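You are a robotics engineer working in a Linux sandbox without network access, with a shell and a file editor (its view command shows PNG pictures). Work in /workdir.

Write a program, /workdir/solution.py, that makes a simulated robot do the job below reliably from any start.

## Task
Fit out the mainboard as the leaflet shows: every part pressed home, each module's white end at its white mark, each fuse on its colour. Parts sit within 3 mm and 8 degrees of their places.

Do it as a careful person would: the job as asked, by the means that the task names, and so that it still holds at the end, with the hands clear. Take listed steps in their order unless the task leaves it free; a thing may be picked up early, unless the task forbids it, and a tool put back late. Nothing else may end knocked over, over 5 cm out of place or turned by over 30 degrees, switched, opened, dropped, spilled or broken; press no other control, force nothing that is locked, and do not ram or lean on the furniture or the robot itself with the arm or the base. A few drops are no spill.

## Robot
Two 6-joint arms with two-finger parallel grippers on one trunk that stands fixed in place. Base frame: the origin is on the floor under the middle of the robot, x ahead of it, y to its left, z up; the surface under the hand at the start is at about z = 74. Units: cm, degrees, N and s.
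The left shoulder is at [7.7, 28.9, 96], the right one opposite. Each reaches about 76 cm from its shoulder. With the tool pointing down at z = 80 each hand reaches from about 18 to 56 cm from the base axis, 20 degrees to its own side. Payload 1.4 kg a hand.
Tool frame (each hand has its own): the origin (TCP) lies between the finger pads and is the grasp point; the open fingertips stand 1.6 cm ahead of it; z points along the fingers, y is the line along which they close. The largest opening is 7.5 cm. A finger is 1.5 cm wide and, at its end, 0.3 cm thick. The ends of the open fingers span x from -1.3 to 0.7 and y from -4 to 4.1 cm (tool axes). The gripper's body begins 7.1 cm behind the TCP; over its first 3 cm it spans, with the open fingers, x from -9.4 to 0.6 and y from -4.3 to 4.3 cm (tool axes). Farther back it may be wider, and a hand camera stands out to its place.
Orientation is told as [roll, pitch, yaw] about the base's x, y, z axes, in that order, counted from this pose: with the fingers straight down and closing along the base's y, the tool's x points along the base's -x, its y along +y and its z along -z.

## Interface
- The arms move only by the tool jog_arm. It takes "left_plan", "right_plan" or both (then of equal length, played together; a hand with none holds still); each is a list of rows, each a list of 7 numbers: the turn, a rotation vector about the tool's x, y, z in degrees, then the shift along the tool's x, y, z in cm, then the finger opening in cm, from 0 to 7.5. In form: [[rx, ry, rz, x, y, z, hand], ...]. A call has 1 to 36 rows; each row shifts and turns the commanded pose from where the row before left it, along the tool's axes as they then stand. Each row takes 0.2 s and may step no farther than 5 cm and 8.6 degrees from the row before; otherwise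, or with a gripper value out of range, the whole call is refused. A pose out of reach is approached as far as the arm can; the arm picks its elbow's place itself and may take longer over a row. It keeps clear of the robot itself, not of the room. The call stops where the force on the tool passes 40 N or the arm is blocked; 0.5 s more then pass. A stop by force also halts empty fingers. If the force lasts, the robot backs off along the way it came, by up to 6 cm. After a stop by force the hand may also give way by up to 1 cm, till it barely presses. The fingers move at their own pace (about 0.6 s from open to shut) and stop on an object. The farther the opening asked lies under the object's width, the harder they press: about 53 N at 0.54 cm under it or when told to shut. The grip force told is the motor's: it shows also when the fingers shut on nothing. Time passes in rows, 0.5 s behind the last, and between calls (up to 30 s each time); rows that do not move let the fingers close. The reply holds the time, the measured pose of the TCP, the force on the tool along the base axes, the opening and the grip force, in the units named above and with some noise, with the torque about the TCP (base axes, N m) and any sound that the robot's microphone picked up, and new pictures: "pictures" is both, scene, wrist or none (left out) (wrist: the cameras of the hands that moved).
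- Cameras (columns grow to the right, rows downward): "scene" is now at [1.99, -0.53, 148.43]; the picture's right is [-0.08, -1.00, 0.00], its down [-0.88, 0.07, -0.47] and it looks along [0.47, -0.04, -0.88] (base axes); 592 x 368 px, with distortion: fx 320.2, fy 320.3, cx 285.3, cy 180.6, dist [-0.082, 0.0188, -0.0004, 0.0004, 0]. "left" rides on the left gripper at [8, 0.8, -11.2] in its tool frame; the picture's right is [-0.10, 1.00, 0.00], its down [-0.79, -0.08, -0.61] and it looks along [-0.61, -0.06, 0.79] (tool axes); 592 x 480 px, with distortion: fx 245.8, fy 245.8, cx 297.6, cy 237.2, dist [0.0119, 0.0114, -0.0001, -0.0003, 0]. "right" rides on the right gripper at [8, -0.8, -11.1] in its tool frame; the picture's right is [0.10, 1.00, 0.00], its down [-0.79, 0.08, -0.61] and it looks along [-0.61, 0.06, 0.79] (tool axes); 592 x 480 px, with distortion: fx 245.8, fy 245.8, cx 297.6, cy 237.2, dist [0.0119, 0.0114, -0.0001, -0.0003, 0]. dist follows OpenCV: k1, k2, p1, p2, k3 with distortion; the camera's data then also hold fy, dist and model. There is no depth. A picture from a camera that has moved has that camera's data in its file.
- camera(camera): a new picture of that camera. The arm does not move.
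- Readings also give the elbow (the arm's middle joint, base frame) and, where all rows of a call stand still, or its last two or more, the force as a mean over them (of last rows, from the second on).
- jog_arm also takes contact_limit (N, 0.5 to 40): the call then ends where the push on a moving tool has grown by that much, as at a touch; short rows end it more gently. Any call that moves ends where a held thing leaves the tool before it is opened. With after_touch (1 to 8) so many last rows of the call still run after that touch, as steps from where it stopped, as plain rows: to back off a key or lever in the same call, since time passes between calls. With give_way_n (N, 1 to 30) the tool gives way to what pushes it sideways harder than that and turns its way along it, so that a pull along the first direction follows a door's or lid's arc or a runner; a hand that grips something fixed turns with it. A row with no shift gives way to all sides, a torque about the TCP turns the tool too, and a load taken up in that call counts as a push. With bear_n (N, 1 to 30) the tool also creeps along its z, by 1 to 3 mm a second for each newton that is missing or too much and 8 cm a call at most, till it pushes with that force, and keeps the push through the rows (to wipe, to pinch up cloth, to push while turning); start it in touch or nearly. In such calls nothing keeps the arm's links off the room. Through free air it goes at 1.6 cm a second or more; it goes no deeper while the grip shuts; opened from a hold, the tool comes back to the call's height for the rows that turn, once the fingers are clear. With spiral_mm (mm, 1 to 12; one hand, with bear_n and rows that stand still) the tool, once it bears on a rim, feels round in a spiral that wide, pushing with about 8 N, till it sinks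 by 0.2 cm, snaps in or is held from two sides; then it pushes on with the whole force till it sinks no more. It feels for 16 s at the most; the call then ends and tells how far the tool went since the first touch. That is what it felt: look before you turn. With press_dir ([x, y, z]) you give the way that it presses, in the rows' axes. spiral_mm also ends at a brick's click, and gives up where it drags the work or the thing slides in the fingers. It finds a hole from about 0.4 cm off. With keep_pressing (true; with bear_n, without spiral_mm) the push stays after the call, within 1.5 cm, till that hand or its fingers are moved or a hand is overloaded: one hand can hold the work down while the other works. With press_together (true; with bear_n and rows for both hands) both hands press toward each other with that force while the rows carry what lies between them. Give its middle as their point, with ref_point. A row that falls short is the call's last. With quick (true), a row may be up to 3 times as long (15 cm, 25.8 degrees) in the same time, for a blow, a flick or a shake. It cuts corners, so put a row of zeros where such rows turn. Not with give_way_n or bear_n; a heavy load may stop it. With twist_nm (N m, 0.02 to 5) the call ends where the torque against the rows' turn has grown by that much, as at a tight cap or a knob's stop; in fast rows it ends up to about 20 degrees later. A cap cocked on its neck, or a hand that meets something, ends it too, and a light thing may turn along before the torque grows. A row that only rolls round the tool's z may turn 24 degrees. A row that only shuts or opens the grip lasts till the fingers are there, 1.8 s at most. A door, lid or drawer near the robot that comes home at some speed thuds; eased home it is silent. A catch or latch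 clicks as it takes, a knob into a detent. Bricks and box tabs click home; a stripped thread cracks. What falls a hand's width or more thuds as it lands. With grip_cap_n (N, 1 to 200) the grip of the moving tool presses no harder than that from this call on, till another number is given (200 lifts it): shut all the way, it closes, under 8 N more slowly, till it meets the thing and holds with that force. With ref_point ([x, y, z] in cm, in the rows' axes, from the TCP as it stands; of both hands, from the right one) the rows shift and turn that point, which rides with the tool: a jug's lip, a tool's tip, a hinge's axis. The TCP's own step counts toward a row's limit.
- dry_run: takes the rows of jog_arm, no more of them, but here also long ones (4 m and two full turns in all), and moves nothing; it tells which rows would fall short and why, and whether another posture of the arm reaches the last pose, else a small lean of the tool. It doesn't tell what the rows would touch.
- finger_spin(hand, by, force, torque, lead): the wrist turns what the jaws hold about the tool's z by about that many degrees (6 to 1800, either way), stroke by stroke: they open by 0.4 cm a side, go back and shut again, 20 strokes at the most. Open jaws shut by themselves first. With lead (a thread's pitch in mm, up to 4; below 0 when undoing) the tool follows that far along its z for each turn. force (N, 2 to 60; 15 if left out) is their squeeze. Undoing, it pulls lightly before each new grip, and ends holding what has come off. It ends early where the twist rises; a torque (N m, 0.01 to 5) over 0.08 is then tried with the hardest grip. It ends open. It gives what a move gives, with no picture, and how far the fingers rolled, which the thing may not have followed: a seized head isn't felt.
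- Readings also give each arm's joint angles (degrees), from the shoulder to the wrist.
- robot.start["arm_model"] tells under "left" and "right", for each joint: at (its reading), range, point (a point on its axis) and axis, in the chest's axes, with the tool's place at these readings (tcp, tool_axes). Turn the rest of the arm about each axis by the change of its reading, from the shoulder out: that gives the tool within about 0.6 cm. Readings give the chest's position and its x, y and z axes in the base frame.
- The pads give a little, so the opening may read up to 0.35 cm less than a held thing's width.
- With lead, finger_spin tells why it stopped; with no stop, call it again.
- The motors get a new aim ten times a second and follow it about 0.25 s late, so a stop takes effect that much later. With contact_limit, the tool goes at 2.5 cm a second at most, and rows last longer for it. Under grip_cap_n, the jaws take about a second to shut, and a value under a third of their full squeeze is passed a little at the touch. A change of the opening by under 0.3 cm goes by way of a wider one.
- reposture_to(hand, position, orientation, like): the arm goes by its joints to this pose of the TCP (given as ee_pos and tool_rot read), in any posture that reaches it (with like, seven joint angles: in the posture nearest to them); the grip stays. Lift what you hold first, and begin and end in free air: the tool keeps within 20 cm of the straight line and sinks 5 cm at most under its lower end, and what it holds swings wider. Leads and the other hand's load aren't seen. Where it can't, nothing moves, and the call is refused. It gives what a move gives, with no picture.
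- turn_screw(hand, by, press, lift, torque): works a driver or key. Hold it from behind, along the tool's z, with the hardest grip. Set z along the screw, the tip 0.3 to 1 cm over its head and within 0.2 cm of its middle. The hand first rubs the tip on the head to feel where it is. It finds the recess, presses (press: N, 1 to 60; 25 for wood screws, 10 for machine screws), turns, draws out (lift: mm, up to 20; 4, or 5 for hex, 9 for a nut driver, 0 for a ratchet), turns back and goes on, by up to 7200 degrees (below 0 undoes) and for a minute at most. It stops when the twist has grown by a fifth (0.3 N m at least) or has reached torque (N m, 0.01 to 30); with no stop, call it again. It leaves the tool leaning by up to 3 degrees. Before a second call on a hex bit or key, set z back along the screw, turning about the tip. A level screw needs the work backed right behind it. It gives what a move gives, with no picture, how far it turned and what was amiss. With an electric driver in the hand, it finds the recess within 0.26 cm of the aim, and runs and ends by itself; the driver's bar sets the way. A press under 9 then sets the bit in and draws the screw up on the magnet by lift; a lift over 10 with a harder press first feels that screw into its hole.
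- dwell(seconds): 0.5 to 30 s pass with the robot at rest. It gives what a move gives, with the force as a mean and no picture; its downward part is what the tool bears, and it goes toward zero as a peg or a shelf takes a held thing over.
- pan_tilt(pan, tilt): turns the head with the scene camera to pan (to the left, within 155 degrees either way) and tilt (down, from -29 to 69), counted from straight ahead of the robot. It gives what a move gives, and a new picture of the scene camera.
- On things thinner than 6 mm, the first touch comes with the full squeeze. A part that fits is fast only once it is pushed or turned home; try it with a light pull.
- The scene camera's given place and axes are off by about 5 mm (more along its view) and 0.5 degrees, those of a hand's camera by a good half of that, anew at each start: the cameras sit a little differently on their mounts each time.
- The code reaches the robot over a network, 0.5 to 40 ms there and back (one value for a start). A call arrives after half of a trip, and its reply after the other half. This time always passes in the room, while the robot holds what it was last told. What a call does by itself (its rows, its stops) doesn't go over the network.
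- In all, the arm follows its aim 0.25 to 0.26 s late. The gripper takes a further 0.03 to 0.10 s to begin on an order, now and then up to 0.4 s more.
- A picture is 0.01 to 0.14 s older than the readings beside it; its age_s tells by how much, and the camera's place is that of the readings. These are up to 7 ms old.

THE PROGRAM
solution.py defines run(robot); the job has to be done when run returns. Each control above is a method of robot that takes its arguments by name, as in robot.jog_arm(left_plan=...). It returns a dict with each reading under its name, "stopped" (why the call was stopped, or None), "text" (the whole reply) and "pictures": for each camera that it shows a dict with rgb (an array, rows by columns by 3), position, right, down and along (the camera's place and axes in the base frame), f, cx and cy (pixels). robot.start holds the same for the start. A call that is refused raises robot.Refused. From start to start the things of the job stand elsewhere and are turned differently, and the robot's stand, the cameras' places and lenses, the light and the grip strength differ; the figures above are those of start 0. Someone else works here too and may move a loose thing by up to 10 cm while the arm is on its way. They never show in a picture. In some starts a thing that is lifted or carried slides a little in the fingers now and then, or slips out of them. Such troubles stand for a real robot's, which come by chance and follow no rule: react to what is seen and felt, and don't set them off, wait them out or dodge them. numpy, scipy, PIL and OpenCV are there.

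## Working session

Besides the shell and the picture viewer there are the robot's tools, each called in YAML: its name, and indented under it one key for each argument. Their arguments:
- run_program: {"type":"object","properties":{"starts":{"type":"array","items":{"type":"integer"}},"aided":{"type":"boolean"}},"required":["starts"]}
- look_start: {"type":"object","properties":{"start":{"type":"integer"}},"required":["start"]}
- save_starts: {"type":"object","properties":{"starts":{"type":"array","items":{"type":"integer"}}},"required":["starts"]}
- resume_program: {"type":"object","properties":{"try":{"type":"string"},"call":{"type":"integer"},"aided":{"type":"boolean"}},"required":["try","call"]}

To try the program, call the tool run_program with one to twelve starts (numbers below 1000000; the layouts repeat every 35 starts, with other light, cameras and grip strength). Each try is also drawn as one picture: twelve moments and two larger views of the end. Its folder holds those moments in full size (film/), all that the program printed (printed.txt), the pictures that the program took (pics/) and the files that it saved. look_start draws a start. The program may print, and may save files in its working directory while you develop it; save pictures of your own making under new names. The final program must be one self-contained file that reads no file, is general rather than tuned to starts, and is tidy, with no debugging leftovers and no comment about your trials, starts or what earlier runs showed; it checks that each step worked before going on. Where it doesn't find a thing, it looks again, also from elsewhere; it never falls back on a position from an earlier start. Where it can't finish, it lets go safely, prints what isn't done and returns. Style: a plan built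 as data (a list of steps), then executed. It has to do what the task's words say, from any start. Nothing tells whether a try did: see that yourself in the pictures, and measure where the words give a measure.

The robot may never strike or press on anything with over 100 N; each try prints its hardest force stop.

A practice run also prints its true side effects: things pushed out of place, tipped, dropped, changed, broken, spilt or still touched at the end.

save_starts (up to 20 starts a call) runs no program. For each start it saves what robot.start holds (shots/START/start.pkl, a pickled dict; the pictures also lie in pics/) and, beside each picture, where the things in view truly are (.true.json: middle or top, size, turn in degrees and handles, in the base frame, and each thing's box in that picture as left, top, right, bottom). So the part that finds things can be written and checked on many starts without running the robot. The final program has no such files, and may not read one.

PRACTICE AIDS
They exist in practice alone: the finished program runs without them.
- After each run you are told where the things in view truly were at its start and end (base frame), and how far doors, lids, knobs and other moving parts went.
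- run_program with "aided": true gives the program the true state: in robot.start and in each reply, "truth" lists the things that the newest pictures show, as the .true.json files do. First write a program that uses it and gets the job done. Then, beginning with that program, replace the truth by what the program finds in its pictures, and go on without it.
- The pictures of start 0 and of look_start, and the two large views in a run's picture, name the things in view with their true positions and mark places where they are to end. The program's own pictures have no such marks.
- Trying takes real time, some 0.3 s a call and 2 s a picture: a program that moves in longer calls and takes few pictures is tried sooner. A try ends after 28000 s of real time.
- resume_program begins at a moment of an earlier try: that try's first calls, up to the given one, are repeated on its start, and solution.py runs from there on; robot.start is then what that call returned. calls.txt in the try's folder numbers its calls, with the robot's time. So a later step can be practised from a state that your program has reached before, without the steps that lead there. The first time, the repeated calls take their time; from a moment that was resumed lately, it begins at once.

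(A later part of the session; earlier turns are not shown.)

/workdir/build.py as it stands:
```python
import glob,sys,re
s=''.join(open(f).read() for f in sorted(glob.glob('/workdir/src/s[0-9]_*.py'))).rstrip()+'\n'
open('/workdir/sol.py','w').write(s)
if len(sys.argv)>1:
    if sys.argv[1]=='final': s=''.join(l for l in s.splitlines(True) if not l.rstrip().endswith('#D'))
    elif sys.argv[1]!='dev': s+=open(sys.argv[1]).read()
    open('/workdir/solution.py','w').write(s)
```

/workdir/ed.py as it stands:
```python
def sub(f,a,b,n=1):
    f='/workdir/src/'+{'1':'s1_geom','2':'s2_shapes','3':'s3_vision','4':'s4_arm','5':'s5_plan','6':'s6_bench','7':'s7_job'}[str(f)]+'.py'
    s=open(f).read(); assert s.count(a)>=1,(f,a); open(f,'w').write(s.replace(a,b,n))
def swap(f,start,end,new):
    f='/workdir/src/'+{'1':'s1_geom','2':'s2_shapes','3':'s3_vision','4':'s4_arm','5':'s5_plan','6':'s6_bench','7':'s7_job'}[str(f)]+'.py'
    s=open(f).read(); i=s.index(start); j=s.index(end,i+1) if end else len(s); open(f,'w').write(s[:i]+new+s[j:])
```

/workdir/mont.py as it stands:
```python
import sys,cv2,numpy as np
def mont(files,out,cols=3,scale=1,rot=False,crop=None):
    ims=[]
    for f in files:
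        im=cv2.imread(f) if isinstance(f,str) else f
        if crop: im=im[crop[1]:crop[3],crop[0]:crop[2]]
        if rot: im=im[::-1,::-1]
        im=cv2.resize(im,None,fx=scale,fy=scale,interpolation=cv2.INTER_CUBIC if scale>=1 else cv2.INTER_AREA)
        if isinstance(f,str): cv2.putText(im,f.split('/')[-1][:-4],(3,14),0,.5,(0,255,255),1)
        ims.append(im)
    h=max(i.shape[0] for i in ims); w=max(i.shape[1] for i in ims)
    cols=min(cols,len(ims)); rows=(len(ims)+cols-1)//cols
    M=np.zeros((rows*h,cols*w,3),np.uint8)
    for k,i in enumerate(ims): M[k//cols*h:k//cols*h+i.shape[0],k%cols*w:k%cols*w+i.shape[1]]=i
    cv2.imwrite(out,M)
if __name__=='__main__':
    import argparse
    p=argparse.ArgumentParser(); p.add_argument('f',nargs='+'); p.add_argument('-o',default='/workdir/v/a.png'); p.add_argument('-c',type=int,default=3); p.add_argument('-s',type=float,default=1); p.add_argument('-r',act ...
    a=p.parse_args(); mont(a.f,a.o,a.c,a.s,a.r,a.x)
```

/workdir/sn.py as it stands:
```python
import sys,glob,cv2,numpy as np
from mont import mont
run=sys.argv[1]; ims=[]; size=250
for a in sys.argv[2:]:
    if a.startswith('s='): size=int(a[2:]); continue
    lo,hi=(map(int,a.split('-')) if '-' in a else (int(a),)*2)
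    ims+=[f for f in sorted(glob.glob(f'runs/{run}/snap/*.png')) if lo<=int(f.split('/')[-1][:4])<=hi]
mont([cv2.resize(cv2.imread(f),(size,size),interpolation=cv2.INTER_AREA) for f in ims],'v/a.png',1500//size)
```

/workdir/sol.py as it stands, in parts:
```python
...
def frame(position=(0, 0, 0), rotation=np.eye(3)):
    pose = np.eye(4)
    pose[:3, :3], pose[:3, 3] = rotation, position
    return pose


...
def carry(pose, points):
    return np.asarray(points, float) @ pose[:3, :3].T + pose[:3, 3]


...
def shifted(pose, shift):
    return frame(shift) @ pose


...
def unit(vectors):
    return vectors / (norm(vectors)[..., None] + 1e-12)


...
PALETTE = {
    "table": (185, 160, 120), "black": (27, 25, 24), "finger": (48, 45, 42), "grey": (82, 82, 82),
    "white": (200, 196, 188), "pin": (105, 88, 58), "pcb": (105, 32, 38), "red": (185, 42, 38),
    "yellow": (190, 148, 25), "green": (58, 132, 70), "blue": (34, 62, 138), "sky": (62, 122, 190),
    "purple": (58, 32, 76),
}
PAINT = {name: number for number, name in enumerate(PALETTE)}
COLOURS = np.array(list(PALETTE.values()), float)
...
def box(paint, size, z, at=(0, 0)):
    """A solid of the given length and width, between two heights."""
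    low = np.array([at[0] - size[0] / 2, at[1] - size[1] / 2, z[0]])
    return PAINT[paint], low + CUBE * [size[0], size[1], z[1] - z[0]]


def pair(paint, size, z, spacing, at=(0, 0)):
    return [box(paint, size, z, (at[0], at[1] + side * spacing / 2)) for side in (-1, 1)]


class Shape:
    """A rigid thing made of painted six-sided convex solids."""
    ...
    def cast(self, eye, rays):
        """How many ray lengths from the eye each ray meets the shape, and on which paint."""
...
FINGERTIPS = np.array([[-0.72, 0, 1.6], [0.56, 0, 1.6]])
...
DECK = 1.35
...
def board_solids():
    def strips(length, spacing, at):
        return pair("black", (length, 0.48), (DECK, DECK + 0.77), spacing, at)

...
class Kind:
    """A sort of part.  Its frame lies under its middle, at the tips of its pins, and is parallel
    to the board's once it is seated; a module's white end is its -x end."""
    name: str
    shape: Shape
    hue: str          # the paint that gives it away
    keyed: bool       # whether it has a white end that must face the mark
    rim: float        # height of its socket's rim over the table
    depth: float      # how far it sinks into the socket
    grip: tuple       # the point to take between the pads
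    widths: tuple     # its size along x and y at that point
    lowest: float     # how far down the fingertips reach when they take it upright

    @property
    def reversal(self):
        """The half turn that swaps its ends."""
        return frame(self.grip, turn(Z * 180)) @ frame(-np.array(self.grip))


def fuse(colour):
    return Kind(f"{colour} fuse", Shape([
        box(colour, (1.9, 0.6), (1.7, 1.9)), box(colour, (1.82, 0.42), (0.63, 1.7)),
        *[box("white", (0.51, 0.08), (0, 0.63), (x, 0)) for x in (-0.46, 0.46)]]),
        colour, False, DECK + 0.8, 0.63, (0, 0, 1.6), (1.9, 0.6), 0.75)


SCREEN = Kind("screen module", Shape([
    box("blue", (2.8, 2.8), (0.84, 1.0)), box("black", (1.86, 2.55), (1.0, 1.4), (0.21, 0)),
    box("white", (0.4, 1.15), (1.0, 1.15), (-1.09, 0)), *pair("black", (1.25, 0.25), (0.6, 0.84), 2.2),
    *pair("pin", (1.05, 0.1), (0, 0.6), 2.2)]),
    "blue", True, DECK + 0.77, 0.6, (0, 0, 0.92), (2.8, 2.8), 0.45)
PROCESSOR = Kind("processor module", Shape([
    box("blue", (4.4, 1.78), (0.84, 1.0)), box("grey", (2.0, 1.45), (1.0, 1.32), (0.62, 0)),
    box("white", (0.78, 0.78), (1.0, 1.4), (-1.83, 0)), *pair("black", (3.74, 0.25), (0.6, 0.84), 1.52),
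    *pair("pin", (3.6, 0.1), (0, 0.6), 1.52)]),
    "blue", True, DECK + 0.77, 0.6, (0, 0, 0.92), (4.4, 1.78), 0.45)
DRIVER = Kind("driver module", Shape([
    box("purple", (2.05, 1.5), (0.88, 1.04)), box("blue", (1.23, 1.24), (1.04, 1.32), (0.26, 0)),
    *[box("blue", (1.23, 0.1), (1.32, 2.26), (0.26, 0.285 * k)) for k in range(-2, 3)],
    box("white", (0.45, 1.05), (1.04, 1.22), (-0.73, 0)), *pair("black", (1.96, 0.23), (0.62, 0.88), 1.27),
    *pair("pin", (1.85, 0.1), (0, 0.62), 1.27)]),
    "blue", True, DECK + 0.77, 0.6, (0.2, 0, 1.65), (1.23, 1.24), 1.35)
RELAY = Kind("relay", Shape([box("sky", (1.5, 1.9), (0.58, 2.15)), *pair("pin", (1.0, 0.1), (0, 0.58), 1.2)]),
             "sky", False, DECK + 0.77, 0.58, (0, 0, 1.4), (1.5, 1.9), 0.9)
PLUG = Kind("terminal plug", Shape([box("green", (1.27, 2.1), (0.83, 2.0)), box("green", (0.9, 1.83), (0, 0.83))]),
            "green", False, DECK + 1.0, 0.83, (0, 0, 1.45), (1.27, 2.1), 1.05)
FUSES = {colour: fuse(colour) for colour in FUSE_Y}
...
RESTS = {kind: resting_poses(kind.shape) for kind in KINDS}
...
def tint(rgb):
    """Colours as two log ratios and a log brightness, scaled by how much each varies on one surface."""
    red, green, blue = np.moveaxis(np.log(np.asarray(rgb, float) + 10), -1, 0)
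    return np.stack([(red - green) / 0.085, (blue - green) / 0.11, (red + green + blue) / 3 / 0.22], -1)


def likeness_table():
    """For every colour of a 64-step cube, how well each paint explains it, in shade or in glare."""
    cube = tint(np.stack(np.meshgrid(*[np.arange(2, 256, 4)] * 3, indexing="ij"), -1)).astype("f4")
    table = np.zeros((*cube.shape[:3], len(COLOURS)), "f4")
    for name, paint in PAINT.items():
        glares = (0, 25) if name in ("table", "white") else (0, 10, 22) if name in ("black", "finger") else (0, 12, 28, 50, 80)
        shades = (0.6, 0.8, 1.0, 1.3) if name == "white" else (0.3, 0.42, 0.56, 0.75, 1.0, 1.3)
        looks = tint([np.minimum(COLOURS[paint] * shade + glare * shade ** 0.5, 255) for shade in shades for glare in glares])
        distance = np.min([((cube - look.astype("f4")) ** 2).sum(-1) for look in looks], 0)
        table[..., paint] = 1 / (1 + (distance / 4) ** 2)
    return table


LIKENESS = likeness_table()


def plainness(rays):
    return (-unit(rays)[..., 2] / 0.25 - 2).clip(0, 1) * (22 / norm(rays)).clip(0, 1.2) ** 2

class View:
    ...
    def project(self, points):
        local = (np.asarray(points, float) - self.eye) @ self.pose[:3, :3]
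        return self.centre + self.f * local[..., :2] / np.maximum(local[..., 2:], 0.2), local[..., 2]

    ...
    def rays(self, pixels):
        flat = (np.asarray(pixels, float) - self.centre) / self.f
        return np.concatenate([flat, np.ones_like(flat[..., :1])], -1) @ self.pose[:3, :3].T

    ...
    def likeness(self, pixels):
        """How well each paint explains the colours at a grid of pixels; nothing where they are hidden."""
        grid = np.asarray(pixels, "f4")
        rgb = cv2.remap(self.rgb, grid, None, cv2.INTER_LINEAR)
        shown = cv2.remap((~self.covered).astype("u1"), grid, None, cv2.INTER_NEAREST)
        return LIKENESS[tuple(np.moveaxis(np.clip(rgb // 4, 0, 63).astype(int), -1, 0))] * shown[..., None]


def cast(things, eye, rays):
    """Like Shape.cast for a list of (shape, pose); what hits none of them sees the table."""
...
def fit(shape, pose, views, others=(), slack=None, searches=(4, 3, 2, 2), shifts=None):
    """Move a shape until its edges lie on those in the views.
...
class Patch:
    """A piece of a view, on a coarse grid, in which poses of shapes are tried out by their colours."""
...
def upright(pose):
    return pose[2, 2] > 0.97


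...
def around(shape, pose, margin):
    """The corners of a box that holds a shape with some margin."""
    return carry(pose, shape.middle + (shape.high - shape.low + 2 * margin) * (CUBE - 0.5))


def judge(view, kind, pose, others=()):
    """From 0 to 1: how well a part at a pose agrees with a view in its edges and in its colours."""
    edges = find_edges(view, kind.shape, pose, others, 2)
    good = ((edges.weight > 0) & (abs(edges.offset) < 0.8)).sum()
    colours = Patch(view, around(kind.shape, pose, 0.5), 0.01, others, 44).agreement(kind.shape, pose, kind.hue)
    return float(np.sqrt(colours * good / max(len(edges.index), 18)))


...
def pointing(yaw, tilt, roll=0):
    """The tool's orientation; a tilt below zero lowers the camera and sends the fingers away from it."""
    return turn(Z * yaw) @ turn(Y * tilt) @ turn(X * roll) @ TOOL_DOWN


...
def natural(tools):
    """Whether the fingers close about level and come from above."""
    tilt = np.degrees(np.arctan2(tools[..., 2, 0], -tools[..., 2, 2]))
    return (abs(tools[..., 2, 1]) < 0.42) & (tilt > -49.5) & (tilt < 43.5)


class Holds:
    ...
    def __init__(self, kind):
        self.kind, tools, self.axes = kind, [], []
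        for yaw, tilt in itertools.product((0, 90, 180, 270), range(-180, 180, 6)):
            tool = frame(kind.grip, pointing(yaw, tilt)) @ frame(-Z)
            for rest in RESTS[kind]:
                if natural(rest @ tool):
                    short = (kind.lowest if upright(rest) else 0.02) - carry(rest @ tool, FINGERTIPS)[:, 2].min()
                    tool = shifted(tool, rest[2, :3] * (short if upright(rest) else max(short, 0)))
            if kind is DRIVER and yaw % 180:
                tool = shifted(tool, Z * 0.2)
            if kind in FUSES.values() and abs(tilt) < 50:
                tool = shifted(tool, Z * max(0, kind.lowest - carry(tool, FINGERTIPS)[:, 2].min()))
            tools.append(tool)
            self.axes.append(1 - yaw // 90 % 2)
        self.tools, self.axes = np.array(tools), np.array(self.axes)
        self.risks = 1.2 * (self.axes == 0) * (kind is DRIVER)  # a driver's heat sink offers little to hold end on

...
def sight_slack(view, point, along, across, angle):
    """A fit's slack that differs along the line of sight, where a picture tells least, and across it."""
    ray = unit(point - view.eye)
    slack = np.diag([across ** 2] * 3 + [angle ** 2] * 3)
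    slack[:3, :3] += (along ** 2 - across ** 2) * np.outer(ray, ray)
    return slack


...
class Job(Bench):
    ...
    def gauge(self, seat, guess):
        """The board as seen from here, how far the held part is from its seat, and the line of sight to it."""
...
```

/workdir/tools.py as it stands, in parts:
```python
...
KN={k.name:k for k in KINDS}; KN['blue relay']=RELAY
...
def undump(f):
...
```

View /workdir/v/a.png

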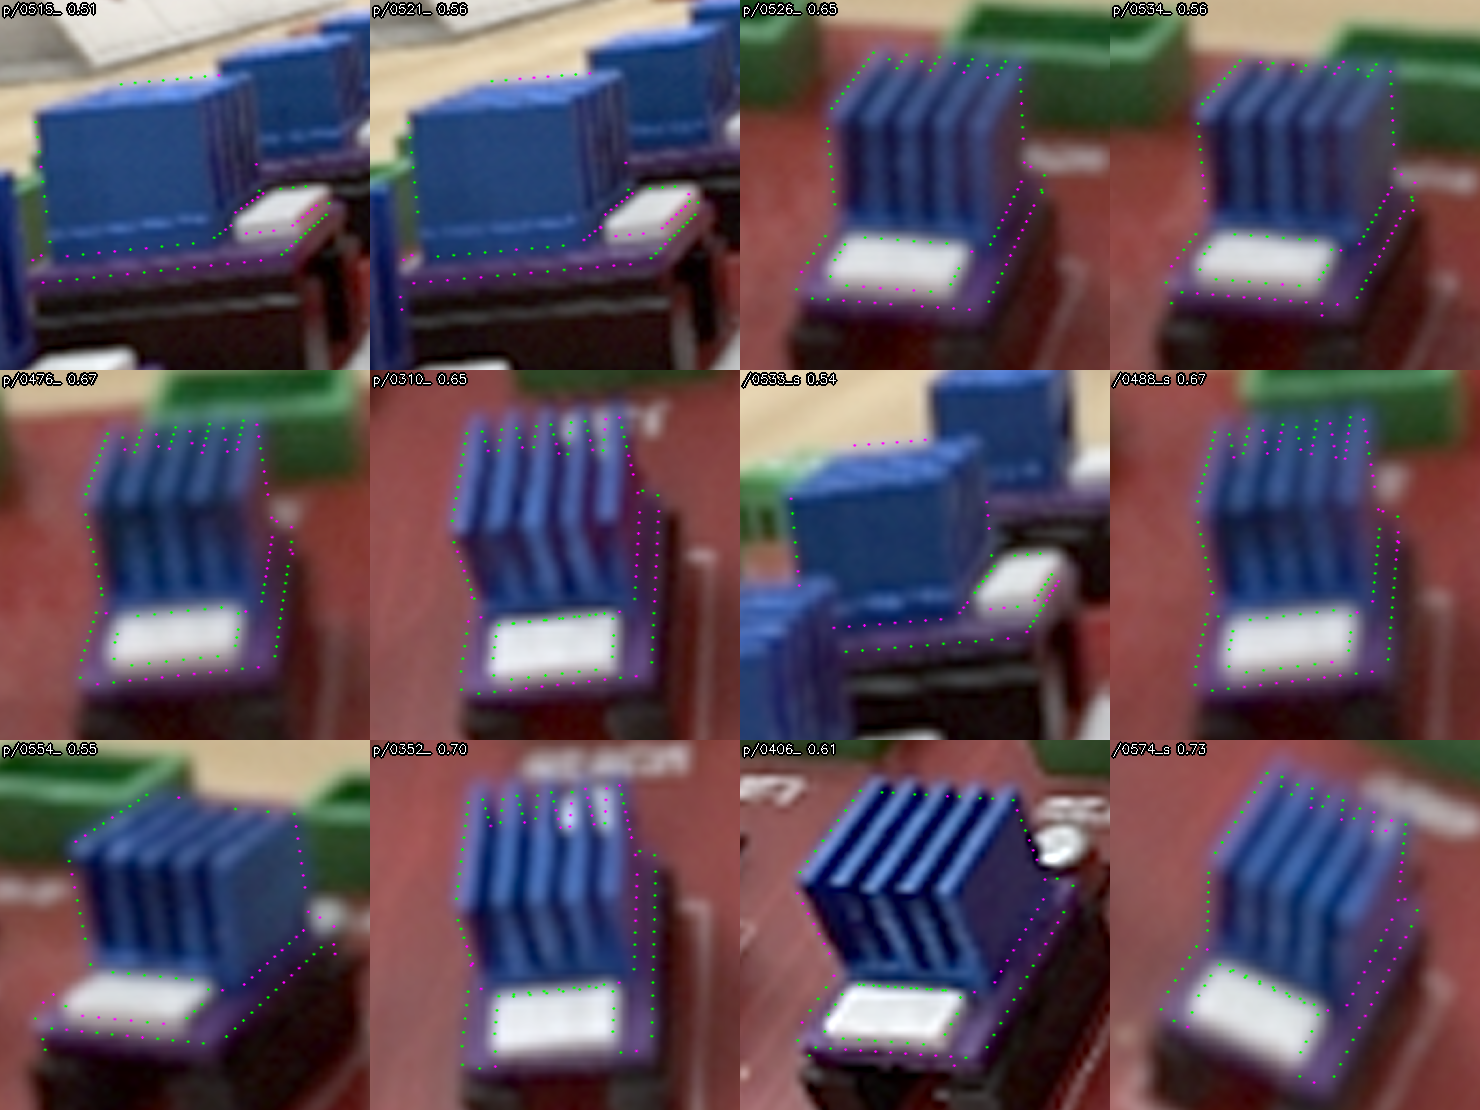

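```bash
cd /workdir && cp sol.py old_sol.py && python3 - <<'E'
from ed import *
sub(2,'(DECK, DECK + 0.77), spacing, at)','(DECK, DECK + 0.78), spacing, at)')
swap(2,'SCREEN = Kind(','PLUG = Kind(','''SCREEN = Kind("screen module", Shape([
    box("blue", (2.78, 2.79), (0.85, 1.01)), box("black", (1.92, 2.64), (1.01, 1.42), (0.21, 0)),
    box("white", (0.43, 1.15), (1.01, 1.15), (-1.13, 0)), *pair("black", (1.25, 0.25), (0.6, 0.85), 2.2),
    *pair("pin", (1.05, 0.1), (0, 0.6), 2.2)]),
    "blue", True, DECK + 0.8, 0.6, (0, 0, 0.92), (2.8, 2.8), (0.45, 0.7))
PROCESSOR = Kind("processor module", Shape([
    box("blue", (4.37, 1.76), (0.86, 1.02)), box("grey", (1.94, 1.44), (1.02, 1.35), (0.61, 0)),
    box("white", (0.8, 0.83), (1.02, 1.4), (-1.83, 0)), *pair("black", (3.74, 0.25), (0.6, 0.86), 1.52),
    *pair("pin", (3.6, 0.1), (0, 0.6), 1.52)]),
    "blue", True, DECK + 0.8, 0.6, (0, 0, 0.92), (4.4, 1.78), (0.45, 0.7))
DRIVER = Kind("driver module", Shape([
    box("purple", (2.03, 1.54), (0.91, 1.05)), box("blue", (1.25, 1.26), (1.05, 1.32), (0.23, 0)),
    *[box("blue", (1.25, 0.1), (1.32, 2.3), (0.23, 0.29 * k)) for k in range(-2, 3)],
    box("white", (0.45, 0.96), (1.05, 1.23), (-0.76, 0)), *pair("black", (1.96, 0.23), (0.6, 0.91), 1.27),
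    *pair("pin", (1.85, 0.1), (0, 0.6), 1.27)]),
    "blue", True, DECK + 0.8, 0.6, (0.2, 0, 1.65), (1.25, 1.25), (1.55, 1.35))
RELAY = Kind("relay", Shape([box("sky", (1.52, 1.9), (0.6, 2.2)), *pair("pin", (1.0, 0.1), (0, 0.6), 1.2)]),
             "sky", False, DECK + 0.8, 0.6, (0, 0, 1.4), (1.5, 1.9), (0.9, 0.9))
''')
sub(2,'(1.27, 2.1), 1.05)','(1.27, 2.1), (1.05, 1.05))')
sub(2,'(1.9, 0.6), 0.75)','(1.9, 0.6), (0.75, 0.75))')
sub(2,'lowest: float     # how far down the fingertips reach when they take it upright','lowest: tuple     # how far down the fingertips reach when they take it upright, across x and across y')
swap(5,'            tool = frame(kind.grip, pointing(yaw, tilt)) @ frame(-Z)','        self.tools, self.axes = np','''            tool, axis = frame(kind.grip, pointing(yaw, tilt)) @ frame(-Z), 1 - yaw // 90 % 2
            for rest in RESTS[kind]:
                if natural(rest @ tool):
                    short = (kind.lowest[axis] if upright(rest) else 0.02) - carry(rest @ tool, FINGERTIPS)[:, 2].min()
                    tool = shifted(tool, rest[2, :3] * (short if upright(rest) else max(short, 0)))
            if kind in FUSES.values() and abs(tilt) < 50:
                tool = shifted(tool, Z * max(0, kind.lowest[axis] - carry(tool, FINGERTIPS)[:, 2].min()))
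            tools.append(tool)
            self.axes.append(axis)
''')
E
python3 build.py; cat > z4.py <<'E'
import sys,glob,re,importlib
import tools,old_sol,sol
from tools import *
for s in (0,2,3,22):
    L=open(f'runs/026_start{s}/out.txt').read().split('\n')
    for i,l in enumerate(L):
        if 'seated?' in l:
            j=max(j for j in range(i) if 'PUSHED' in L[j]); n=int(L[j][1:L[j].index(']')])
            if any('seated?' in x for x in L[j:i]): continue
            name,v,tool,gap,pose,others,seat=undump(f'runs/026_start{s}/snap/{n:04d}_gauge.pkl'); others=[tuple(o) for o in others]; B=others[0][1]
            o=f'{s} {n} {name[:8]} '
            for m in (old_sol,sol):
                k=[k for k in m.KINDS if k.name==name][0]; st=seat.copy(); st[2,3]=k.rim-k.depth; exp=B@st
                c=carry(exp,k.shape.middle); ray=unit(c-v.eye)
                f=m.fit(k.shape,pose,[v],others,sight_slack(v,c,.6,.3,2),(4,3,2,2,2)); f=m.fit(k.shape,f.pose,[v],others,sight_slack(v,c,.6,.3,2),(2,2,2))
                d=carry(f.pose,k.shape.middle)-c
                o+=' | q%.2f along %.2f across %s'%(m.judge(v,k,f.pose,others),d@ray,(d-(d@ray)*ray).round(2))
            print(o)
E
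python3 z4.py
```

```text
0 75 screen m  | q0.67 along -0.24 across [-0.02  0.01  0.03] | q0.69 along -0.03 across [-0.02 -0.   -0.  ]
0 107 processo  | q0.76 along -0.03 across [-0.01 -0.01  0.01] | q0.77 along -0.20 across [ 0.01  0.02 -0.02]
0 134 driver m  | q0.43 along -0.10 across [-0.01  0.04 -0.02] | q0.46 along -0.14 across [-0.02 -0.   -0.03]
0 183 driver m  | q0.51 along 0.11 across [-0.03 -0.03  0.06] | q0.53 along 0.27 across [-0.03  0.    0.  ]
2 158 screen m  | q0.70 along -0.54 across [ 0.09 -0.03  0.06] | q0.77 along -0.22 across [ 0.08 -0.03  0.05]
2 218 processo  | q0.89 along -0.07 across [-0.03 -0.02  0.03] | q0.88 along -0.21 across [-0.03  0.01 -0.01]
2 249 driver m  | q0.68 along -0.68 across [0.   0.02 0.02] | q0.69 along -0.46 across [-0.    0.02 -0.01]
2 280 driver m  | q0.53 along -0.14 across [-0.02  0.04 -0.02] | q0.51 along -0.26 across [-0.01  0.03 -0.01]
2 314 driver m  | q0.58 along 0.07 across [-0.04  0.04 -0.03] | q0.54 along 0.37 across [-0.05  0.05 -0.05]
2 358 driver m  | q0.55 along 0.27 across [-0.05  0.04 -0.04] | q0.52 along 0.47 across [-0.05  0.08 -0.05]
2 416 driver m  | q0.59 along 0.31 across [-0.04 -0.06 -0.04] | q0.58 along 0.57 across [-0.04 -0.07 -0.05]
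2 444 relay  | q0.70 along -0.12 across [0.07 0.02 0.05] | q0.70 along 0.01 across [0.05 0.01 0.04]
2 467 relay  | q0.83 along -0.18 across [ 0.03 -0.01  0.06] | q0.81 along -0.16 across [ 0.02 -0.01  0.04]
2 524 red fuse  | q0.21 along -0.02 across [ 0.11  0.   -0.03] | q0.21 along -0.02 across [ 0.11  0.   -0.03]
3 250 screen m  | q0.74 along -0.74 across [0.12 0.03 0.11] | q0.77 along -0.68 across [ 0.09 -0.01  0.09]
3 370 processo  | q0.72 along -0.06 across [-0.   -0.01  0.01] | q0.75 along -0.22 across [ 0.01  0.01 -0.01]
3 399 driver m  | q0.46 along -0.01 across [-0.   -0.01  0.  ] | q0.49 along -0.31 across [-0.01  0.   -0.01]
3 452 driver m  | q0.52 along -0.53 across [ 0.02 -0.04  0.03] | q0.49 along -0.41 across [ 0.   -0.02  0.  ]
3 480 driver m  | q0.62 along -0.39 across [ 0.03 -0.03  0.05] | q0.58 along -0.02 across [ 0.   -0.03  0.01]
3 534 driver m  | q0.68 along -0.42 across [0.01 0.   0.01] | q0.66 along -0.49 across [-0.    0.   -0.01]
3 556 driver m  | q0.52 along -0.60 across [ 0.08 -0.01  0.13] | q0.51 along -0.78 across [ 0.06 -0.03  0.1 ]
22 150 screen m  | q0.62 along -0.57 across [ 0.07 -0.01  0.03] | q0.77 along -0.24 across [ 0.04 -0.01  0.02]
22 187 processo  | q0.78 along -0.00 across [-0.01 -0.01  0.01] | q0.79 along -0.14 across [ 0.    0.02 -0.01]
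22 212 driver m  | q0.55 along 0.01 across [-0.04  0.06 -0.03] | q0.53 along 0.18 across [-0.03  0.08 -0.03]
```

```bash
cd /workdir && grep -n "^\[\(4[7-9][0-9]\|5[0-3][0-9]\)\]" runs/026_start2/out.txt | grep -v "board\|still" | cut -c1-210; python3 sn.py 026_start2 510-533 s=300
```

```text
469:[474] seated? relay [0.79 0.8  0.81] [ 0.   -0.01  0.09  3.7  -0.29  0.3 ] ('blue relay', [42.4, 5.0, 76.8], 90.0, 2)
470:[474] plan red fuse cost 11.74 take 0.11
471:[474] ===== red fuse right axis 0 tilt 9.97 [27.09  5.51 74.  ] 0.94 Style(play=0.8, skew=0, cost=0) stop [ 41.18 -15.59]
472:[476] hover 0.87 [ 0.02  0.52  0.13 -0.28 -0.01  0.7 ] [(0.87, [44.0, -93.0, -100.0])]
473:[478] look [0.61 0.61] [-0.08 -0.01  0.13 -0.02 -0.09 -0.12] tips over foot 1.57 F -0.40 off [ 0.12  0.06  1.53  0.36 -0.29  0.27]
474:[480] look [0.44 0.44] [ 0.08 -0.08 -0.18 -0.11 -0.26  0.52] tips over foot 0.36 F 6.90 off [-0.03  0.15  0.32  0.27  0.09 -0.49]
475:[484]   held [0.27 0.37] 0.37 1 [-0.08 -0.05  0.04  0.09  0.88 -0.09] gap 1.81
476:[486]   held [0.4  0.33] 0.40 0 [-0.   -0.   -0.    0.01  0.   -0.  ] gap 1.81
477:[487] set down 3.30 [ 0.19 -0.05 -0.53  0.28  0.03  0.04]
478:[490] plan red fuse cost 9.08 take 0.94
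479:[490] ===== red fuse left axis 0 tilt 37.19 [ 40.44 -15.8   74.24] 1.00 Style(play=0.8, skew=0, cost=0) stop None
481:[495] hover 0.83 [-0.2  -0.08  0.22 -0.07  0.21  1.85] [(0.83, [70.0, -57.0, -62.0]), (0.77, [71.0, -55.0, -61.0])]
483:[498] look [0.82 0.83] [-0.11 -0.08  0.63 -0.44 -0.32  0.  ] tips over foot 0.43 F -1.70 off [ 0.29 -0.34  0.4   0.49  0.3  -0.17]
485:[501] look [0.89 0.89] [-0.2  -0.09  0.22  0.35  0.1   0.13] tips over foot -0.32 F 4.00 off [ 0.15  0.09 -0.34 -0.78 -0.05 -0.1 ]
487:[506]   held [0.34 0.89] 0.89 1 [ 0.18 -0.06  0.23  0.19  0.97 -0.26] gap 1.80
490:[509]   held [0.31 0.25] 0.31 0 [ 0.  0.  0.  0.  0. -0.] gap 1.80
491:[509] gauge off [ 0.15 -0.11  3.38 -0.26 -0.81 -0.24] F 1.10 ('red fuse', [44.2, 0.7, 79.9], -90.0, 2)
494:[512]   held [0.24 0.23] 0.24 0 [ 0. -0.  0.  0.  0. -0.] gap 1.80
495:[512] gauge off [ 0.06 -0.2   0.04 -0.5  -0.2  -0.08] F 5.60 ('red fuse', [44.1, 0.7, 76.5], -89.0, 2)
498:[515]   held [0.28 0.23] 0.28 0 [ 0. -0.  0. -0.  0.  0.] gap 1.80
499:[515] gauge off [ 0.08 -0.18 -0.   -0.48 -0.4  -0.14] F 20.80 ('red fuse', [44.1, 0.7, 76.5], -90.0, 2)
500:[515] PUSHED red fuse try 0 sink 0.04 z -0.00 near 0.09
503:[518]   held [0.26 0.24] 0.26 0 [ 0.  0.  0.  0.  0. -0.] gap 1.80
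504:[518] gauge off [-0.2  -0.15  0.06 -0.51  0.33 -0.54] F 3.90 ('red fuse', [43.8, 0.7, 76.6], -90.0, 3)
507:[521]   held [0.28 0.2 ] 0.28 0 [-0.  0. -0.  0. -0. -0.] gap 1.80
508:[521] gauge off [ 0.05  0.23  0.42 -0.52  0.51  0.36] F 6.20 ('red fuse', [44.1, 1.1, 76.9], -89.0, 3)
511:[524]   held [0.28 0.22] 0.28 0 [ 0.  0.  0. -0.  0.  0.] gap 1.80
512:[524] gauge off [-0.01  0.23  0.06 -0.26  0.44  0.26] F 20.70 ('red fuse', [44.0, 1.1, 76.5], -89.0, 3)
513:[524] PUSHED red fuse try 2 sink 0.36 z 0.06 near 0.03
518:[533] seated? red fuse [0.39 0.43 0.43] [ 0.03 -0.01  0.01 -1.21  0.74  0.84] ('red fuse', [44.0, 1.1, 76.6], -89.0, 1)
519:[533] !!!!! red fuse the red fuse is not in its socket
520:[533] scan 5 cover [0.96 1.   1.   1.  ]
```

View /workdir/v/a.png

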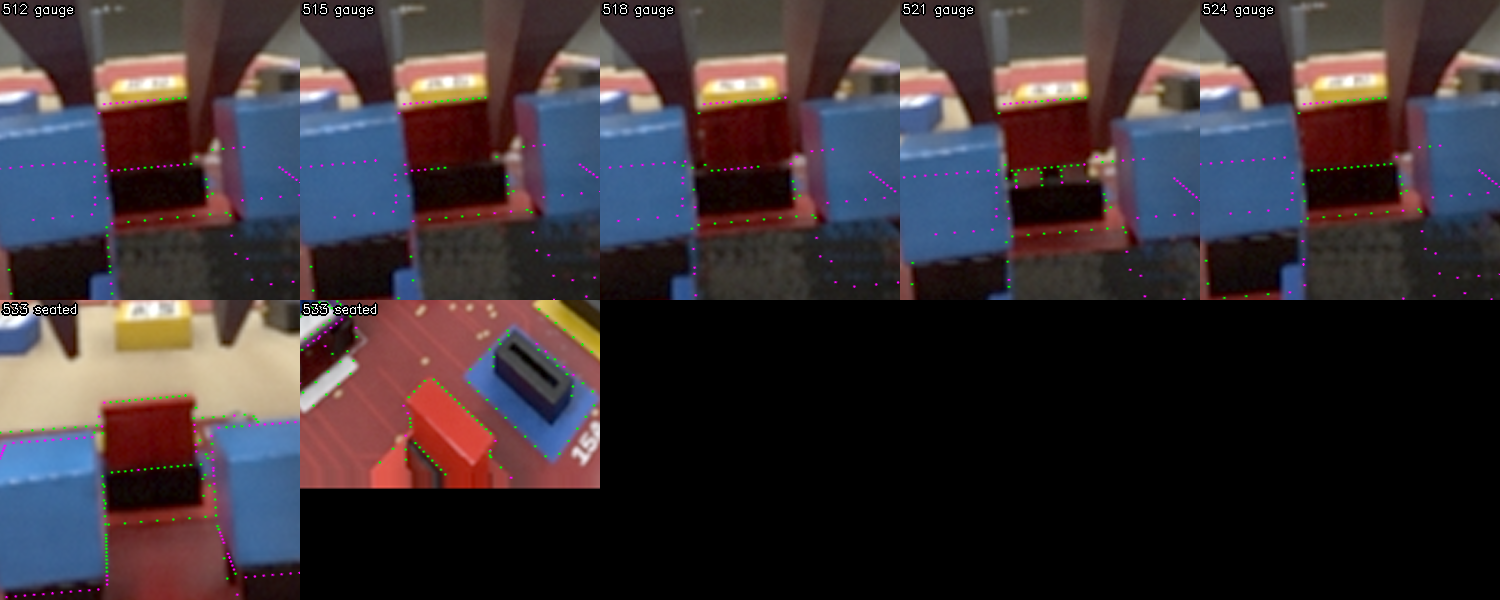

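```bash
cd /workdir && cat > z5.py <<'E'
from tools import *
import glob,collections
A=collections.defaultdict(list)
for f in sorted(glob.glob('runs/02[56]_start*/snap/*gauge.pkl'))[::2]+sorted(glob.glob('runs/02[56]_start*/snap/*held.pkl'))+sorted(glob.glob('runs/026_start2/snap/05[12]*gauge.pkl')):
    d=undump(f); name,v,tool,gap,pose,others=d[:6]; k=KN[name]; others=[tuple(o) for o in others]
    p=Patch(v,around(k.shape,pose,.2),.01,others,60); rays=p.rays.reshape(-1,3)
    r,pa=cast([(k.shape,pose)],v.eye,rays); r2,_=cast([*others,*v.hand],v.eye,rays); pa=np.where(r<r2,pa,0).reshape(p.rays.shape[:2])
    px=v.project(v.eye+p.rays)[0]; rgb=cv2.remap(v.rgb,px.astype('f4'),None,1); L=v.likeness(px)
    for q in set(np.unique(pa))-{0,PAINT['pin']}:
        m=cv2.erode((pa==q).astype('u1'),np.ones((5,5)))>0; m&=L.sum(2)>0
        if m.sum()>20: A[name,list(PALETTE)[q]].append((L[m][:,q].mean(),np.median(rgb[m],0),f[9:-4]))
for k,a in A.items():
    a.sort(key=lambda x:x[0]); print(k,len(a),np.percentile([x[0] for x in a],[5,25,50]).round(2),[(round(float(x[0]),2),x[1].round().astype(int).tolist()) for x in a[:len(a)//4+1:max(1,len(a)//12)]])
E
python3 z5.py | cut -c1-220
```

```text
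('screen module', 'black') 65 [0.57 0.74 0.77] [(0.29, [29, 26, 28]), (0.59, [2, 2, 2]), (0.71, [14, 13, 11]), (0.74, [15, 15, 12])]
('screen module', 'blue') 60 [0.34 0.42 0.49] [(0.01, [183, 161, 123]), (0.38, [7, 23, 54]), (0.4, [9, 26, 65]), (0.42, [10, 28, 66])]
('screen module', 'white') 59 [0.99 0.99 1.  ] [(0.98, [184, 189, 193]), (0.99, [111, 108, 105]), (0.99, [107, 107, 105]), (0.99, [123, 126, 124])]
('processor module', 'blue') 18 [0.35 0.4  0.76] [(0.33, [22, 55, 122]), (0.35, [18, 48, 107]), (0.36, [18, 47, 106]), (0.37, [22, 54, 116]), (0.38, [10, 34, 80])]
('processor module', 'grey') 18 [0.95 0.95 0.96] [(0.95, [54, 58, 64]), (0.95, [37, 39, 42]), (0.95, [55, 59, 64]), (0.95, [61, 64, 70]), (0.95, [38, 40, 42])]
('processor module', 'white') 18 [0.96 0.98 0.99] [(0.95, [123, 124, 126]), (0.96, [101, 100, 103]), (0.98, [152, 157, 161]), (0.98, [160, 163, 166]), (0.98, [142, 145, 147])]
('driver module', 'blue') 91 [0.25 0.42 0.63] [(0.2, [18, 45, 84]), (0.27, [15, 35, 62]), (0.37, [15, 36, 69]), (0.41, [24, 59, 131])]
('driver module', 'white') 70 [0.88 0.99 0.99] [(0.81, [102, 98, 96]), (0.93, [119, 110, 105]), (0.96, [99, 99, 99]), (0.98, [193, 197, 200])]
('driver module', 'purple') 32 [0.81 0.85 0.93] [(0.78, [45, 34, 46]), (0.81, [45, 25, 68]), (0.83, [43, 30, 72]), (0.84, [49, 32, 78]), (0.86, [45, 31, 54])]
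('relay', 'sky') 25 [0.65 0.81 0.85] [(0.62, [27, 63, 107]), (0.66, [28, 64, 111]), (0.73, [41, 74, 112]), (0.81, [40, 73, 109])]
('red fuse', 'red') 14 [0.04 0.06 0.14] [(0.04, [46, 3, 2]), (0.04, [46, 3, 2]), (0.04, [46, 2, 1]), (0.06, [41, 1, 1])]
('blue fuse', 'blue') 10 [0.25 0.94 0.99] [(0.13, [89, 82, 92]), (0.4, [16, 43, 95]), (0.92, [34, 43, 63])]
('yellow fuse', 'yellow') 6 [0.75 0.81 0.89] [(0.73, [233, 200, 112]), (0.79, [235, 202, 109])]
('terminal plug', 'green') 17 [0.52 0.58 0.68] [(0.46, [38, 71, 32]), (0.54, [31, 52, 28]), (0.55, [28, 50, 25]), (0.56, [41, 77, 36]), (0.58, [36, 68, 32])]
('driver module', 'black') 3 [0.09 0.1  0.11] [(0.09, [33, 24, 15])]
('red fuse', 'white') 6 [0.   0.02 0.11] [(0.0, [51, 25, 22]), (0.0, [51, 25, 22])]
('blue fuse', 'white') 1 [0.99 0.99 0.99] [(0.99, [180, 184, 183])]
('yellow fuse', 'white') 1 [1. 1. 1.] [(1.0, [186, 190, 187])]
```

```bash
cd /workdir && cat y1.py; ls -d runs/02[3-6]* | tr '\n' ' '; python3 - <<'E'
from ed import *
swap(3,'        glares = (0, 25)','        distance = np.min(','''        glares = {"table": (0, 25), "white": (0, 25), "black": (0, 10, 22), "finger": (0, 10, 22), "pcb": (0, 12, 28, 50, 80)}
        shades = (0.6, 0.8, 1.0, 1.3) if name == "white" else (0.3, 0.42, 0.56, 0.75, 1.0, 1.3)
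        looks = tint([np.clip(COLOURS[paint] * shade + glare * shade ** 0.5, 0, 255)
                      for shade in shades for glare in glares.get(name, (-17, -9, 0, 12, 28, 50, 80))])
''')
E
python3 build.py; python3 z5.py | cut -c1-220 | grep "blue\|red\|green\|sky"
```

```text
from tools import *
import dbg,glob,sys,sol
from multiprocessing import Pool
W=[s.kind for s in PLAN]
def one(r):
    job,views,more=bench(r[5:]); vs=views[1:]+more; rebal(vs); region=job.extent&(norm(job.PLACES-job.board[:2,3])<36); dbg.LAST['found']=[]
    t=time.time(); job.find_rack(vs,region); t1=time.time(); job.find_parts(vs,region,KINDS,False); t2=time.time(); n=len(job.loose); t3=time.time()
    T=truth(int(r.split('start')[1])%35); o=f'{r} {t1-t:.0f} {t2-t1:.0f} {t3-t2:.0f}s n {n} {len(job.loose)} rack {np.sort([q for q,_ in dbg.LAST["racks"]])[::-1][[0,-1]]}\n  '; ims=[]
    for p in sorted(job.loose,key=lambda p:-p.quality):
        t=min(T,key=lambda t:norm(p.middle-t['centre'])); d=p.middle-t['centre']; tilt=np.degrees(np.arccos(p.pose[2,2]))
        dy=(np.degrees(np.arctan2(p.pose[1,0],p.pose[0,0]))-t['yaw']-90+180)%360-180
        if not p.kind.keyed: dy=(dy+90)%180-90
        bad=KN[t['name']] is not p.kind or norm(d)>1.3 or abs(dy)>5 or abs(tilt-t['tilt'])>4
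        o+=f'{p.kind.name[:2]}{p.quality*100:.0f}'+(f'[{t["name"][:4]} d{d.round(1)} dy{dy:.0f} tilt{tilt:.0f}/{t["tilt"]}]' if bad and norm(d)<2.5 else '?' if bad else '')+' '
    rej=[(v,p,oth) for v,p,oth in dbg.LAST['found'] if p and not any(p is q for q in job.loose)]
    o+='\n   rej '+' '.join(f'{p.kind.name[:2]}{p.quality*100:.0f}'+('*' if min(norm(p.middle-t['centre']) for t in T)<1.5 else '') for v,p,oth in rej)
    ims=[show(v,p.kind.shape,p.pose,oth,n=150,txt=f'{r[-2:]} {p.quality:.2f}') for v,p,oth in dbg.LAST['found'] if p and (p.quality<.7 if any(p is q for q in job.loose) else p.quality>.42)]
    return o,ims
R=sorted(glob.glob('runs/02[34]_*')); R=[r for r in R if len(sys.argv)<2 or r.split('start')[1] in sys.argv[1:]]
out=Pool(2).map(one,R)
for o,_ in out: print(o)
mont([i for _,ims in out for i in ims][:60],'v/a.png',10)
runs/023_start12 runs/023_start25 runs/024_start11 runs/024_start13 runs/024_start2 runs/024_start20 runs/024_start22 runs/024_start4 runs/025_start0 runs/025_start2 runs/025_start22 runs/025_start3 runs/026_start0 runs/026_start2 runs/026_start22 runs/026_start3 ('screen module', 'blue') 60 [0.76 0.8  0.85] [(0.01, [183, 161, 123]), (0.77, [8, 29, 69]), (0.78, [12, 31, 69]), (0.8, [7, 24, 56])]
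('processor module', 'blue') 18 [0.76 0.81 0.87] [(0.75, [22, 54, 116]), (0.76, [22, 55, 122]), (0.79, [10, 34, 80]), (0.8, [18, 47, 106]), (0.81, [22, 53, 118])]
('driver module', 'blue') 91 [0.43 0.63 0.84] [(0.34, [13, 16, 38]), (0.45, [16, 20, 50]), (0.49, [18, 45, 87]), (0.59, [22, 30, 66])]
('relay', 'sky') 25 [0.86 0.88 0.92] [(0.85, [35, 64, 97]), (0.86, [27, 63, 107]), (0.88, [30, 61, 102]), (0.88, [30, 58, 100])]
('red fuse', 'red') 14 [0.55 0.67 0.7 ] [(0.45, [94, 30, 19]), (0.6, [40, 5, 3]), (0.66, [40, 1, 1]), (0.66, [40, 1, 1])]
('blue fuse', 'blue') 10 [0.46 0.94 0.99] [(0.27, [89, 82, 92]), (0.68, [16, 43, 95]), (0.92, [34, 43, 63])]
('terminal plug', 'green') 17 [0.52 0.58 0.68] [(0.46, [38, 71, 32]), (0.54, [31, 52, 28]), (0.55, [28, 50, 25]), (0.56, [41, 77, 36]), (0.58, [36, 68, 32])]
('red fuse', 'white') 6 [0.   0.02 0.11] [(0.0, [51, 25, 22]), (0.0, [51, 25, 22])]
('blue fuse', 'white') 1 [0.99 0.99 0.99] [(0.99, [180, 184, 183])]
```

```bash
cd /workdir && python3 - <<'E'
from ed import *
swap(3,'def likeness_table():','LIKENESS = ','''def likeness_table():
    """For every colour of a 64-step cube, how well each paint explains it: in shade, in glare or in warm light."""
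    cube = tint(np.stack(np.meshgrid(*[np.arange(2, 256, 4)] * 3, indexing="ij"), -1)).astype("f4")
    dull = {"table": (0, 25), "white": (0, 25), "black": (0, 10, 22), "finger": (0, 10, 22), "pcb": (0, 12, 28, 50, 80)}
    table = np.zeros((*cube.shape[:3], len(COLOURS)), "f4")
    for name, paint in PAINT.items():
        shades = (0.6, 0.8, 1.0, 1.3) if name == "white" else (0.3, 0.42, 0.56, 0.75, 1.0, 1.3)
        looks = [COLOURS[paint] * shade + glare * shade ** 0.5
                 for shade in shades for glare in dull.get(name, (-17, -9, 0, 12, 28, 50, 80))]
        looks += [COLOURS[paint] * shade * [1.3, 1, 0.85] for shade in shades[:3] if name in ("green", "blue")]
        distance = np.full(cube.shape[:3], np.inf, "f4")
        for look in tint(np.clip(looks, 0, 255)).astype("f4"):
            distance = np.minimum(distance, ((cube - look) ** 2).sum(-1))
        table[..., paint] = 1 / (1 + (distance / 4) ** 2)
    return table


''')
E
python3 build.py; python3 z5.py | cut -c1-220 | grep "blue\|red\|green\|sky"; time python3 y1.py | cut -c1-330
```

```text
('screen module', 'blue') 60 [0.76 0.81 0.85] [(0.01, [183, 161, 123]), (0.77, [8, 29, 69]), (0.78, [12, 31, 69]), (0.81, [13, 32, 71])]
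('processor module', 'blue') 18 [0.76 0.81 0.88] [(0.75, [22, 54, 116]), (0.76, [22, 55, 122]), (0.79, [10, 34, 80]), (0.8, [18, 47, 106]), (0.81, [22, 53, 118])]
('driver module', 'blue') 91 [0.43 0.63 0.85] [(0.37, [8, 12, 43]), (0.45, [8, 16, 52]), (0.51, [16, 21, 52]), (0.62, [12, 18, 44])]
('relay', 'sky') 25 [0.86 0.88 0.92] [(0.85, [35, 64, 97]), (0.86, [27, 63, 107]), (0.88, [30, 61, 102]), (0.88, [30, 58, 100])]
('red fuse', 'red') 14 [0.55 0.67 0.7 ] [(0.45, [94, 30, 19]), (0.6, [40, 5, 3]), (0.66, [40, 1, 1]), (0.66, [40, 1, 1])]
('blue fuse', 'blue') 10 [0.46 0.94 0.99] [(0.28, [89, 82, 92]), (0.68, [16, 43, 95]), (0.92, [34, 43, 63])]
('terminal plug', 'green') 17 [0.74 0.77 0.81] [(0.7, [31, 52, 28]), (0.75, [22, 44, 21]), (0.76, [37, 71, 34]), (0.76, [34, 68, 33]), (0.77, [28, 50, 25])]
('red fuse', 'white') 6 [0.   0.02 0.11] [(0.0, [51, 25, 22]), (0.0, [51, 25, 22])]
('blue fuse', 'white') 1 [0.99 0.99 0.99] [(0.99, [180, 184, 183])]
runs/023_start12 2 18 0s n 17 17 rack [0.89 0.02]
  re98 re97 bl97 re96 te87 te86? sc86 te85 dr84 pr84 dr82 te82 ye82[yell d[ 0.2 -0.  -0.5] dy1 tilt127/111] te81 dr81 dr76 dr75 
   rej re97* te86 re96* te85* dr82* pr84* dr75* te81* dr81* pr43 dr84* te46 ye82* re98* te87* bl56 sc86* bl97* te82* ye53 dr76* te48 ye33 pr46 ye30 ye51 pr37 re24 re38
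runs/023_start25 2 14 0s n 18 18 rack [0.97 0.03]
  bl98 re97 re96[blue d[ 0.4  1.3 -0.4] dy2 tilt1/0] re92 pr91[proc d[-0.6  1.6 -0.3] dy1 tilt2/0] te90? te86 dr86 dr85 te84 te84 sc83[scre d[-0.6  1.7 -0.1] dy1 tilt1/0] dr82[driv d[-0.6  1.5 -0.1] dy2 tilt1/0] te82 ye81 dr75 dr75[driv d[-1.   1.4 -0. ] dy0 tilt1/0] te63? 
   rej bl98* dr75* ye81* te84* bl49* dr85* re92* te84* dr86* re96* dr75 ye35 dr82 te86* re97* te82* pr91 pr38 ye51 te63 te90 ye50 pr41 ye58 sc83
runs/024_start11 2 15 0s n 17 17 rack [0.79 0.04]
  re99 re98 bl97 re95 te89? te89 ye88 pr88 sc85 te84 dr82 te80 te80 dr79 dr79 dr75 dr72 
   rej dr75* te47 dr79* dr72* dr79* te80* te84* dr82* re99* ye31 re95* re98* bl97* pr88* te80* ye25 ye88* pr43 te55 sc85* pr52 te89 ye53 te89* pr43
runs/024_start13 2 14 0s n 16 16 rack [0.77 0.06]
  re97 bl97 re96 re93 pr89 te89 ye88[yell d[-0.2  0.3 -0.3] dy0 tilt120/113] te85 sc84 dr84 dr82 dr80 te80 te79? te78 dr69 
   rej dr69* te79 te78* ye88* re93* ye43 pr44 bl97* re97* re96* dr80* re48* te85* pr89* dr84* re49* dr82* te89* te80* bl49 ye47 te50 te51 sc84* ye30 re30
runs/024_start2 1 13 0s n 17 17 rack [0.88 0.05]
  re99[blue d[ 0.5  1.1 -0.4] dy1 tilt1/0] re97 bl96 re92 pr92[proc d[-0.4  1.4 -0.2] dy1 tilt3/0] te91[term d[ 0.4  1.2 -0.3] dy1 tilt0/0] te90? sc86[scre d[-0.2  1.5 -0.1] dy1 tilt1/0] te85 dr83 dr82 te82 dr81[driv d[-0.5  1.3  0.1] dy1 tilt1/0] te80 dr79 ye76[yell d[-0.2  0.8 -0.1] dy-2 tilt109/87] dr76 
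   rej re97* dr83* pr48 ye46 ye76* dr79* re92* dr76* dr81* dr82* te85* te80* te82* pr92 ye33 ye51 re99* pr51 bl96* te91* sc86 te51 ye32 te44 ye48 te90 ye26
runs/024_start20 1 16 0s n 18 18 rack [0.93 0.07]
  re97 re97 bl97 pr91 re89[red  d[-0.9 -0.6 -0.1] dy1 tilt112/107] te86 sc86 te85? te83 dr82 te82 te79 dr79 dr78 dr77 ye77 dr77 bl71? 
   rej ye49 te86* pr46 ye77* bl97* te85 re89* re97* te79* te82* re97* dr79* dr77* te83* dr78* bl71 ye48 dr82* pr45 ye53 te47 pr91* te50 ye29 ye35 dr77* bl55 sc86*
runs/024_start22 2 11 0s n 17 17 rack [0.97 0.04]
  re99 re98 bl97 te89 re87[red  d[-0.1  0.2 -0.2] dy49 tilt83/81] te87? te87 te87 sc87 pr85 ye84 dr83 te81 dr81 dr80 dr78 dr76 
   rej dr83* dr76* re87* dr81* pr41 bl97* ye49 re99* re98* te87 dr78* te87* ye53 pr85* te89* te87* dr80* ye84* sc87* pr43 te81* te56 re29
runs/024_start4 2 11 0s n 18 18 rack [0.91 0.13]
  re98 re97 bl96 re89 ye86 sc85 te84? dr84 te83 te83 te82 dr81 dr80 te78 dr75 dr75 pr75 te64? 
   rej pr38 ye40 dr75* te83* ye28 te78* dr84* re98* dr75* ye86* dr80* re89* bl96* re97* te82* pr75* te83* te64 ye45 te84 dr81* bl48 sc85* ye30
real	1m9.778s
user	2m9.989s
sys	0m0.432s
```

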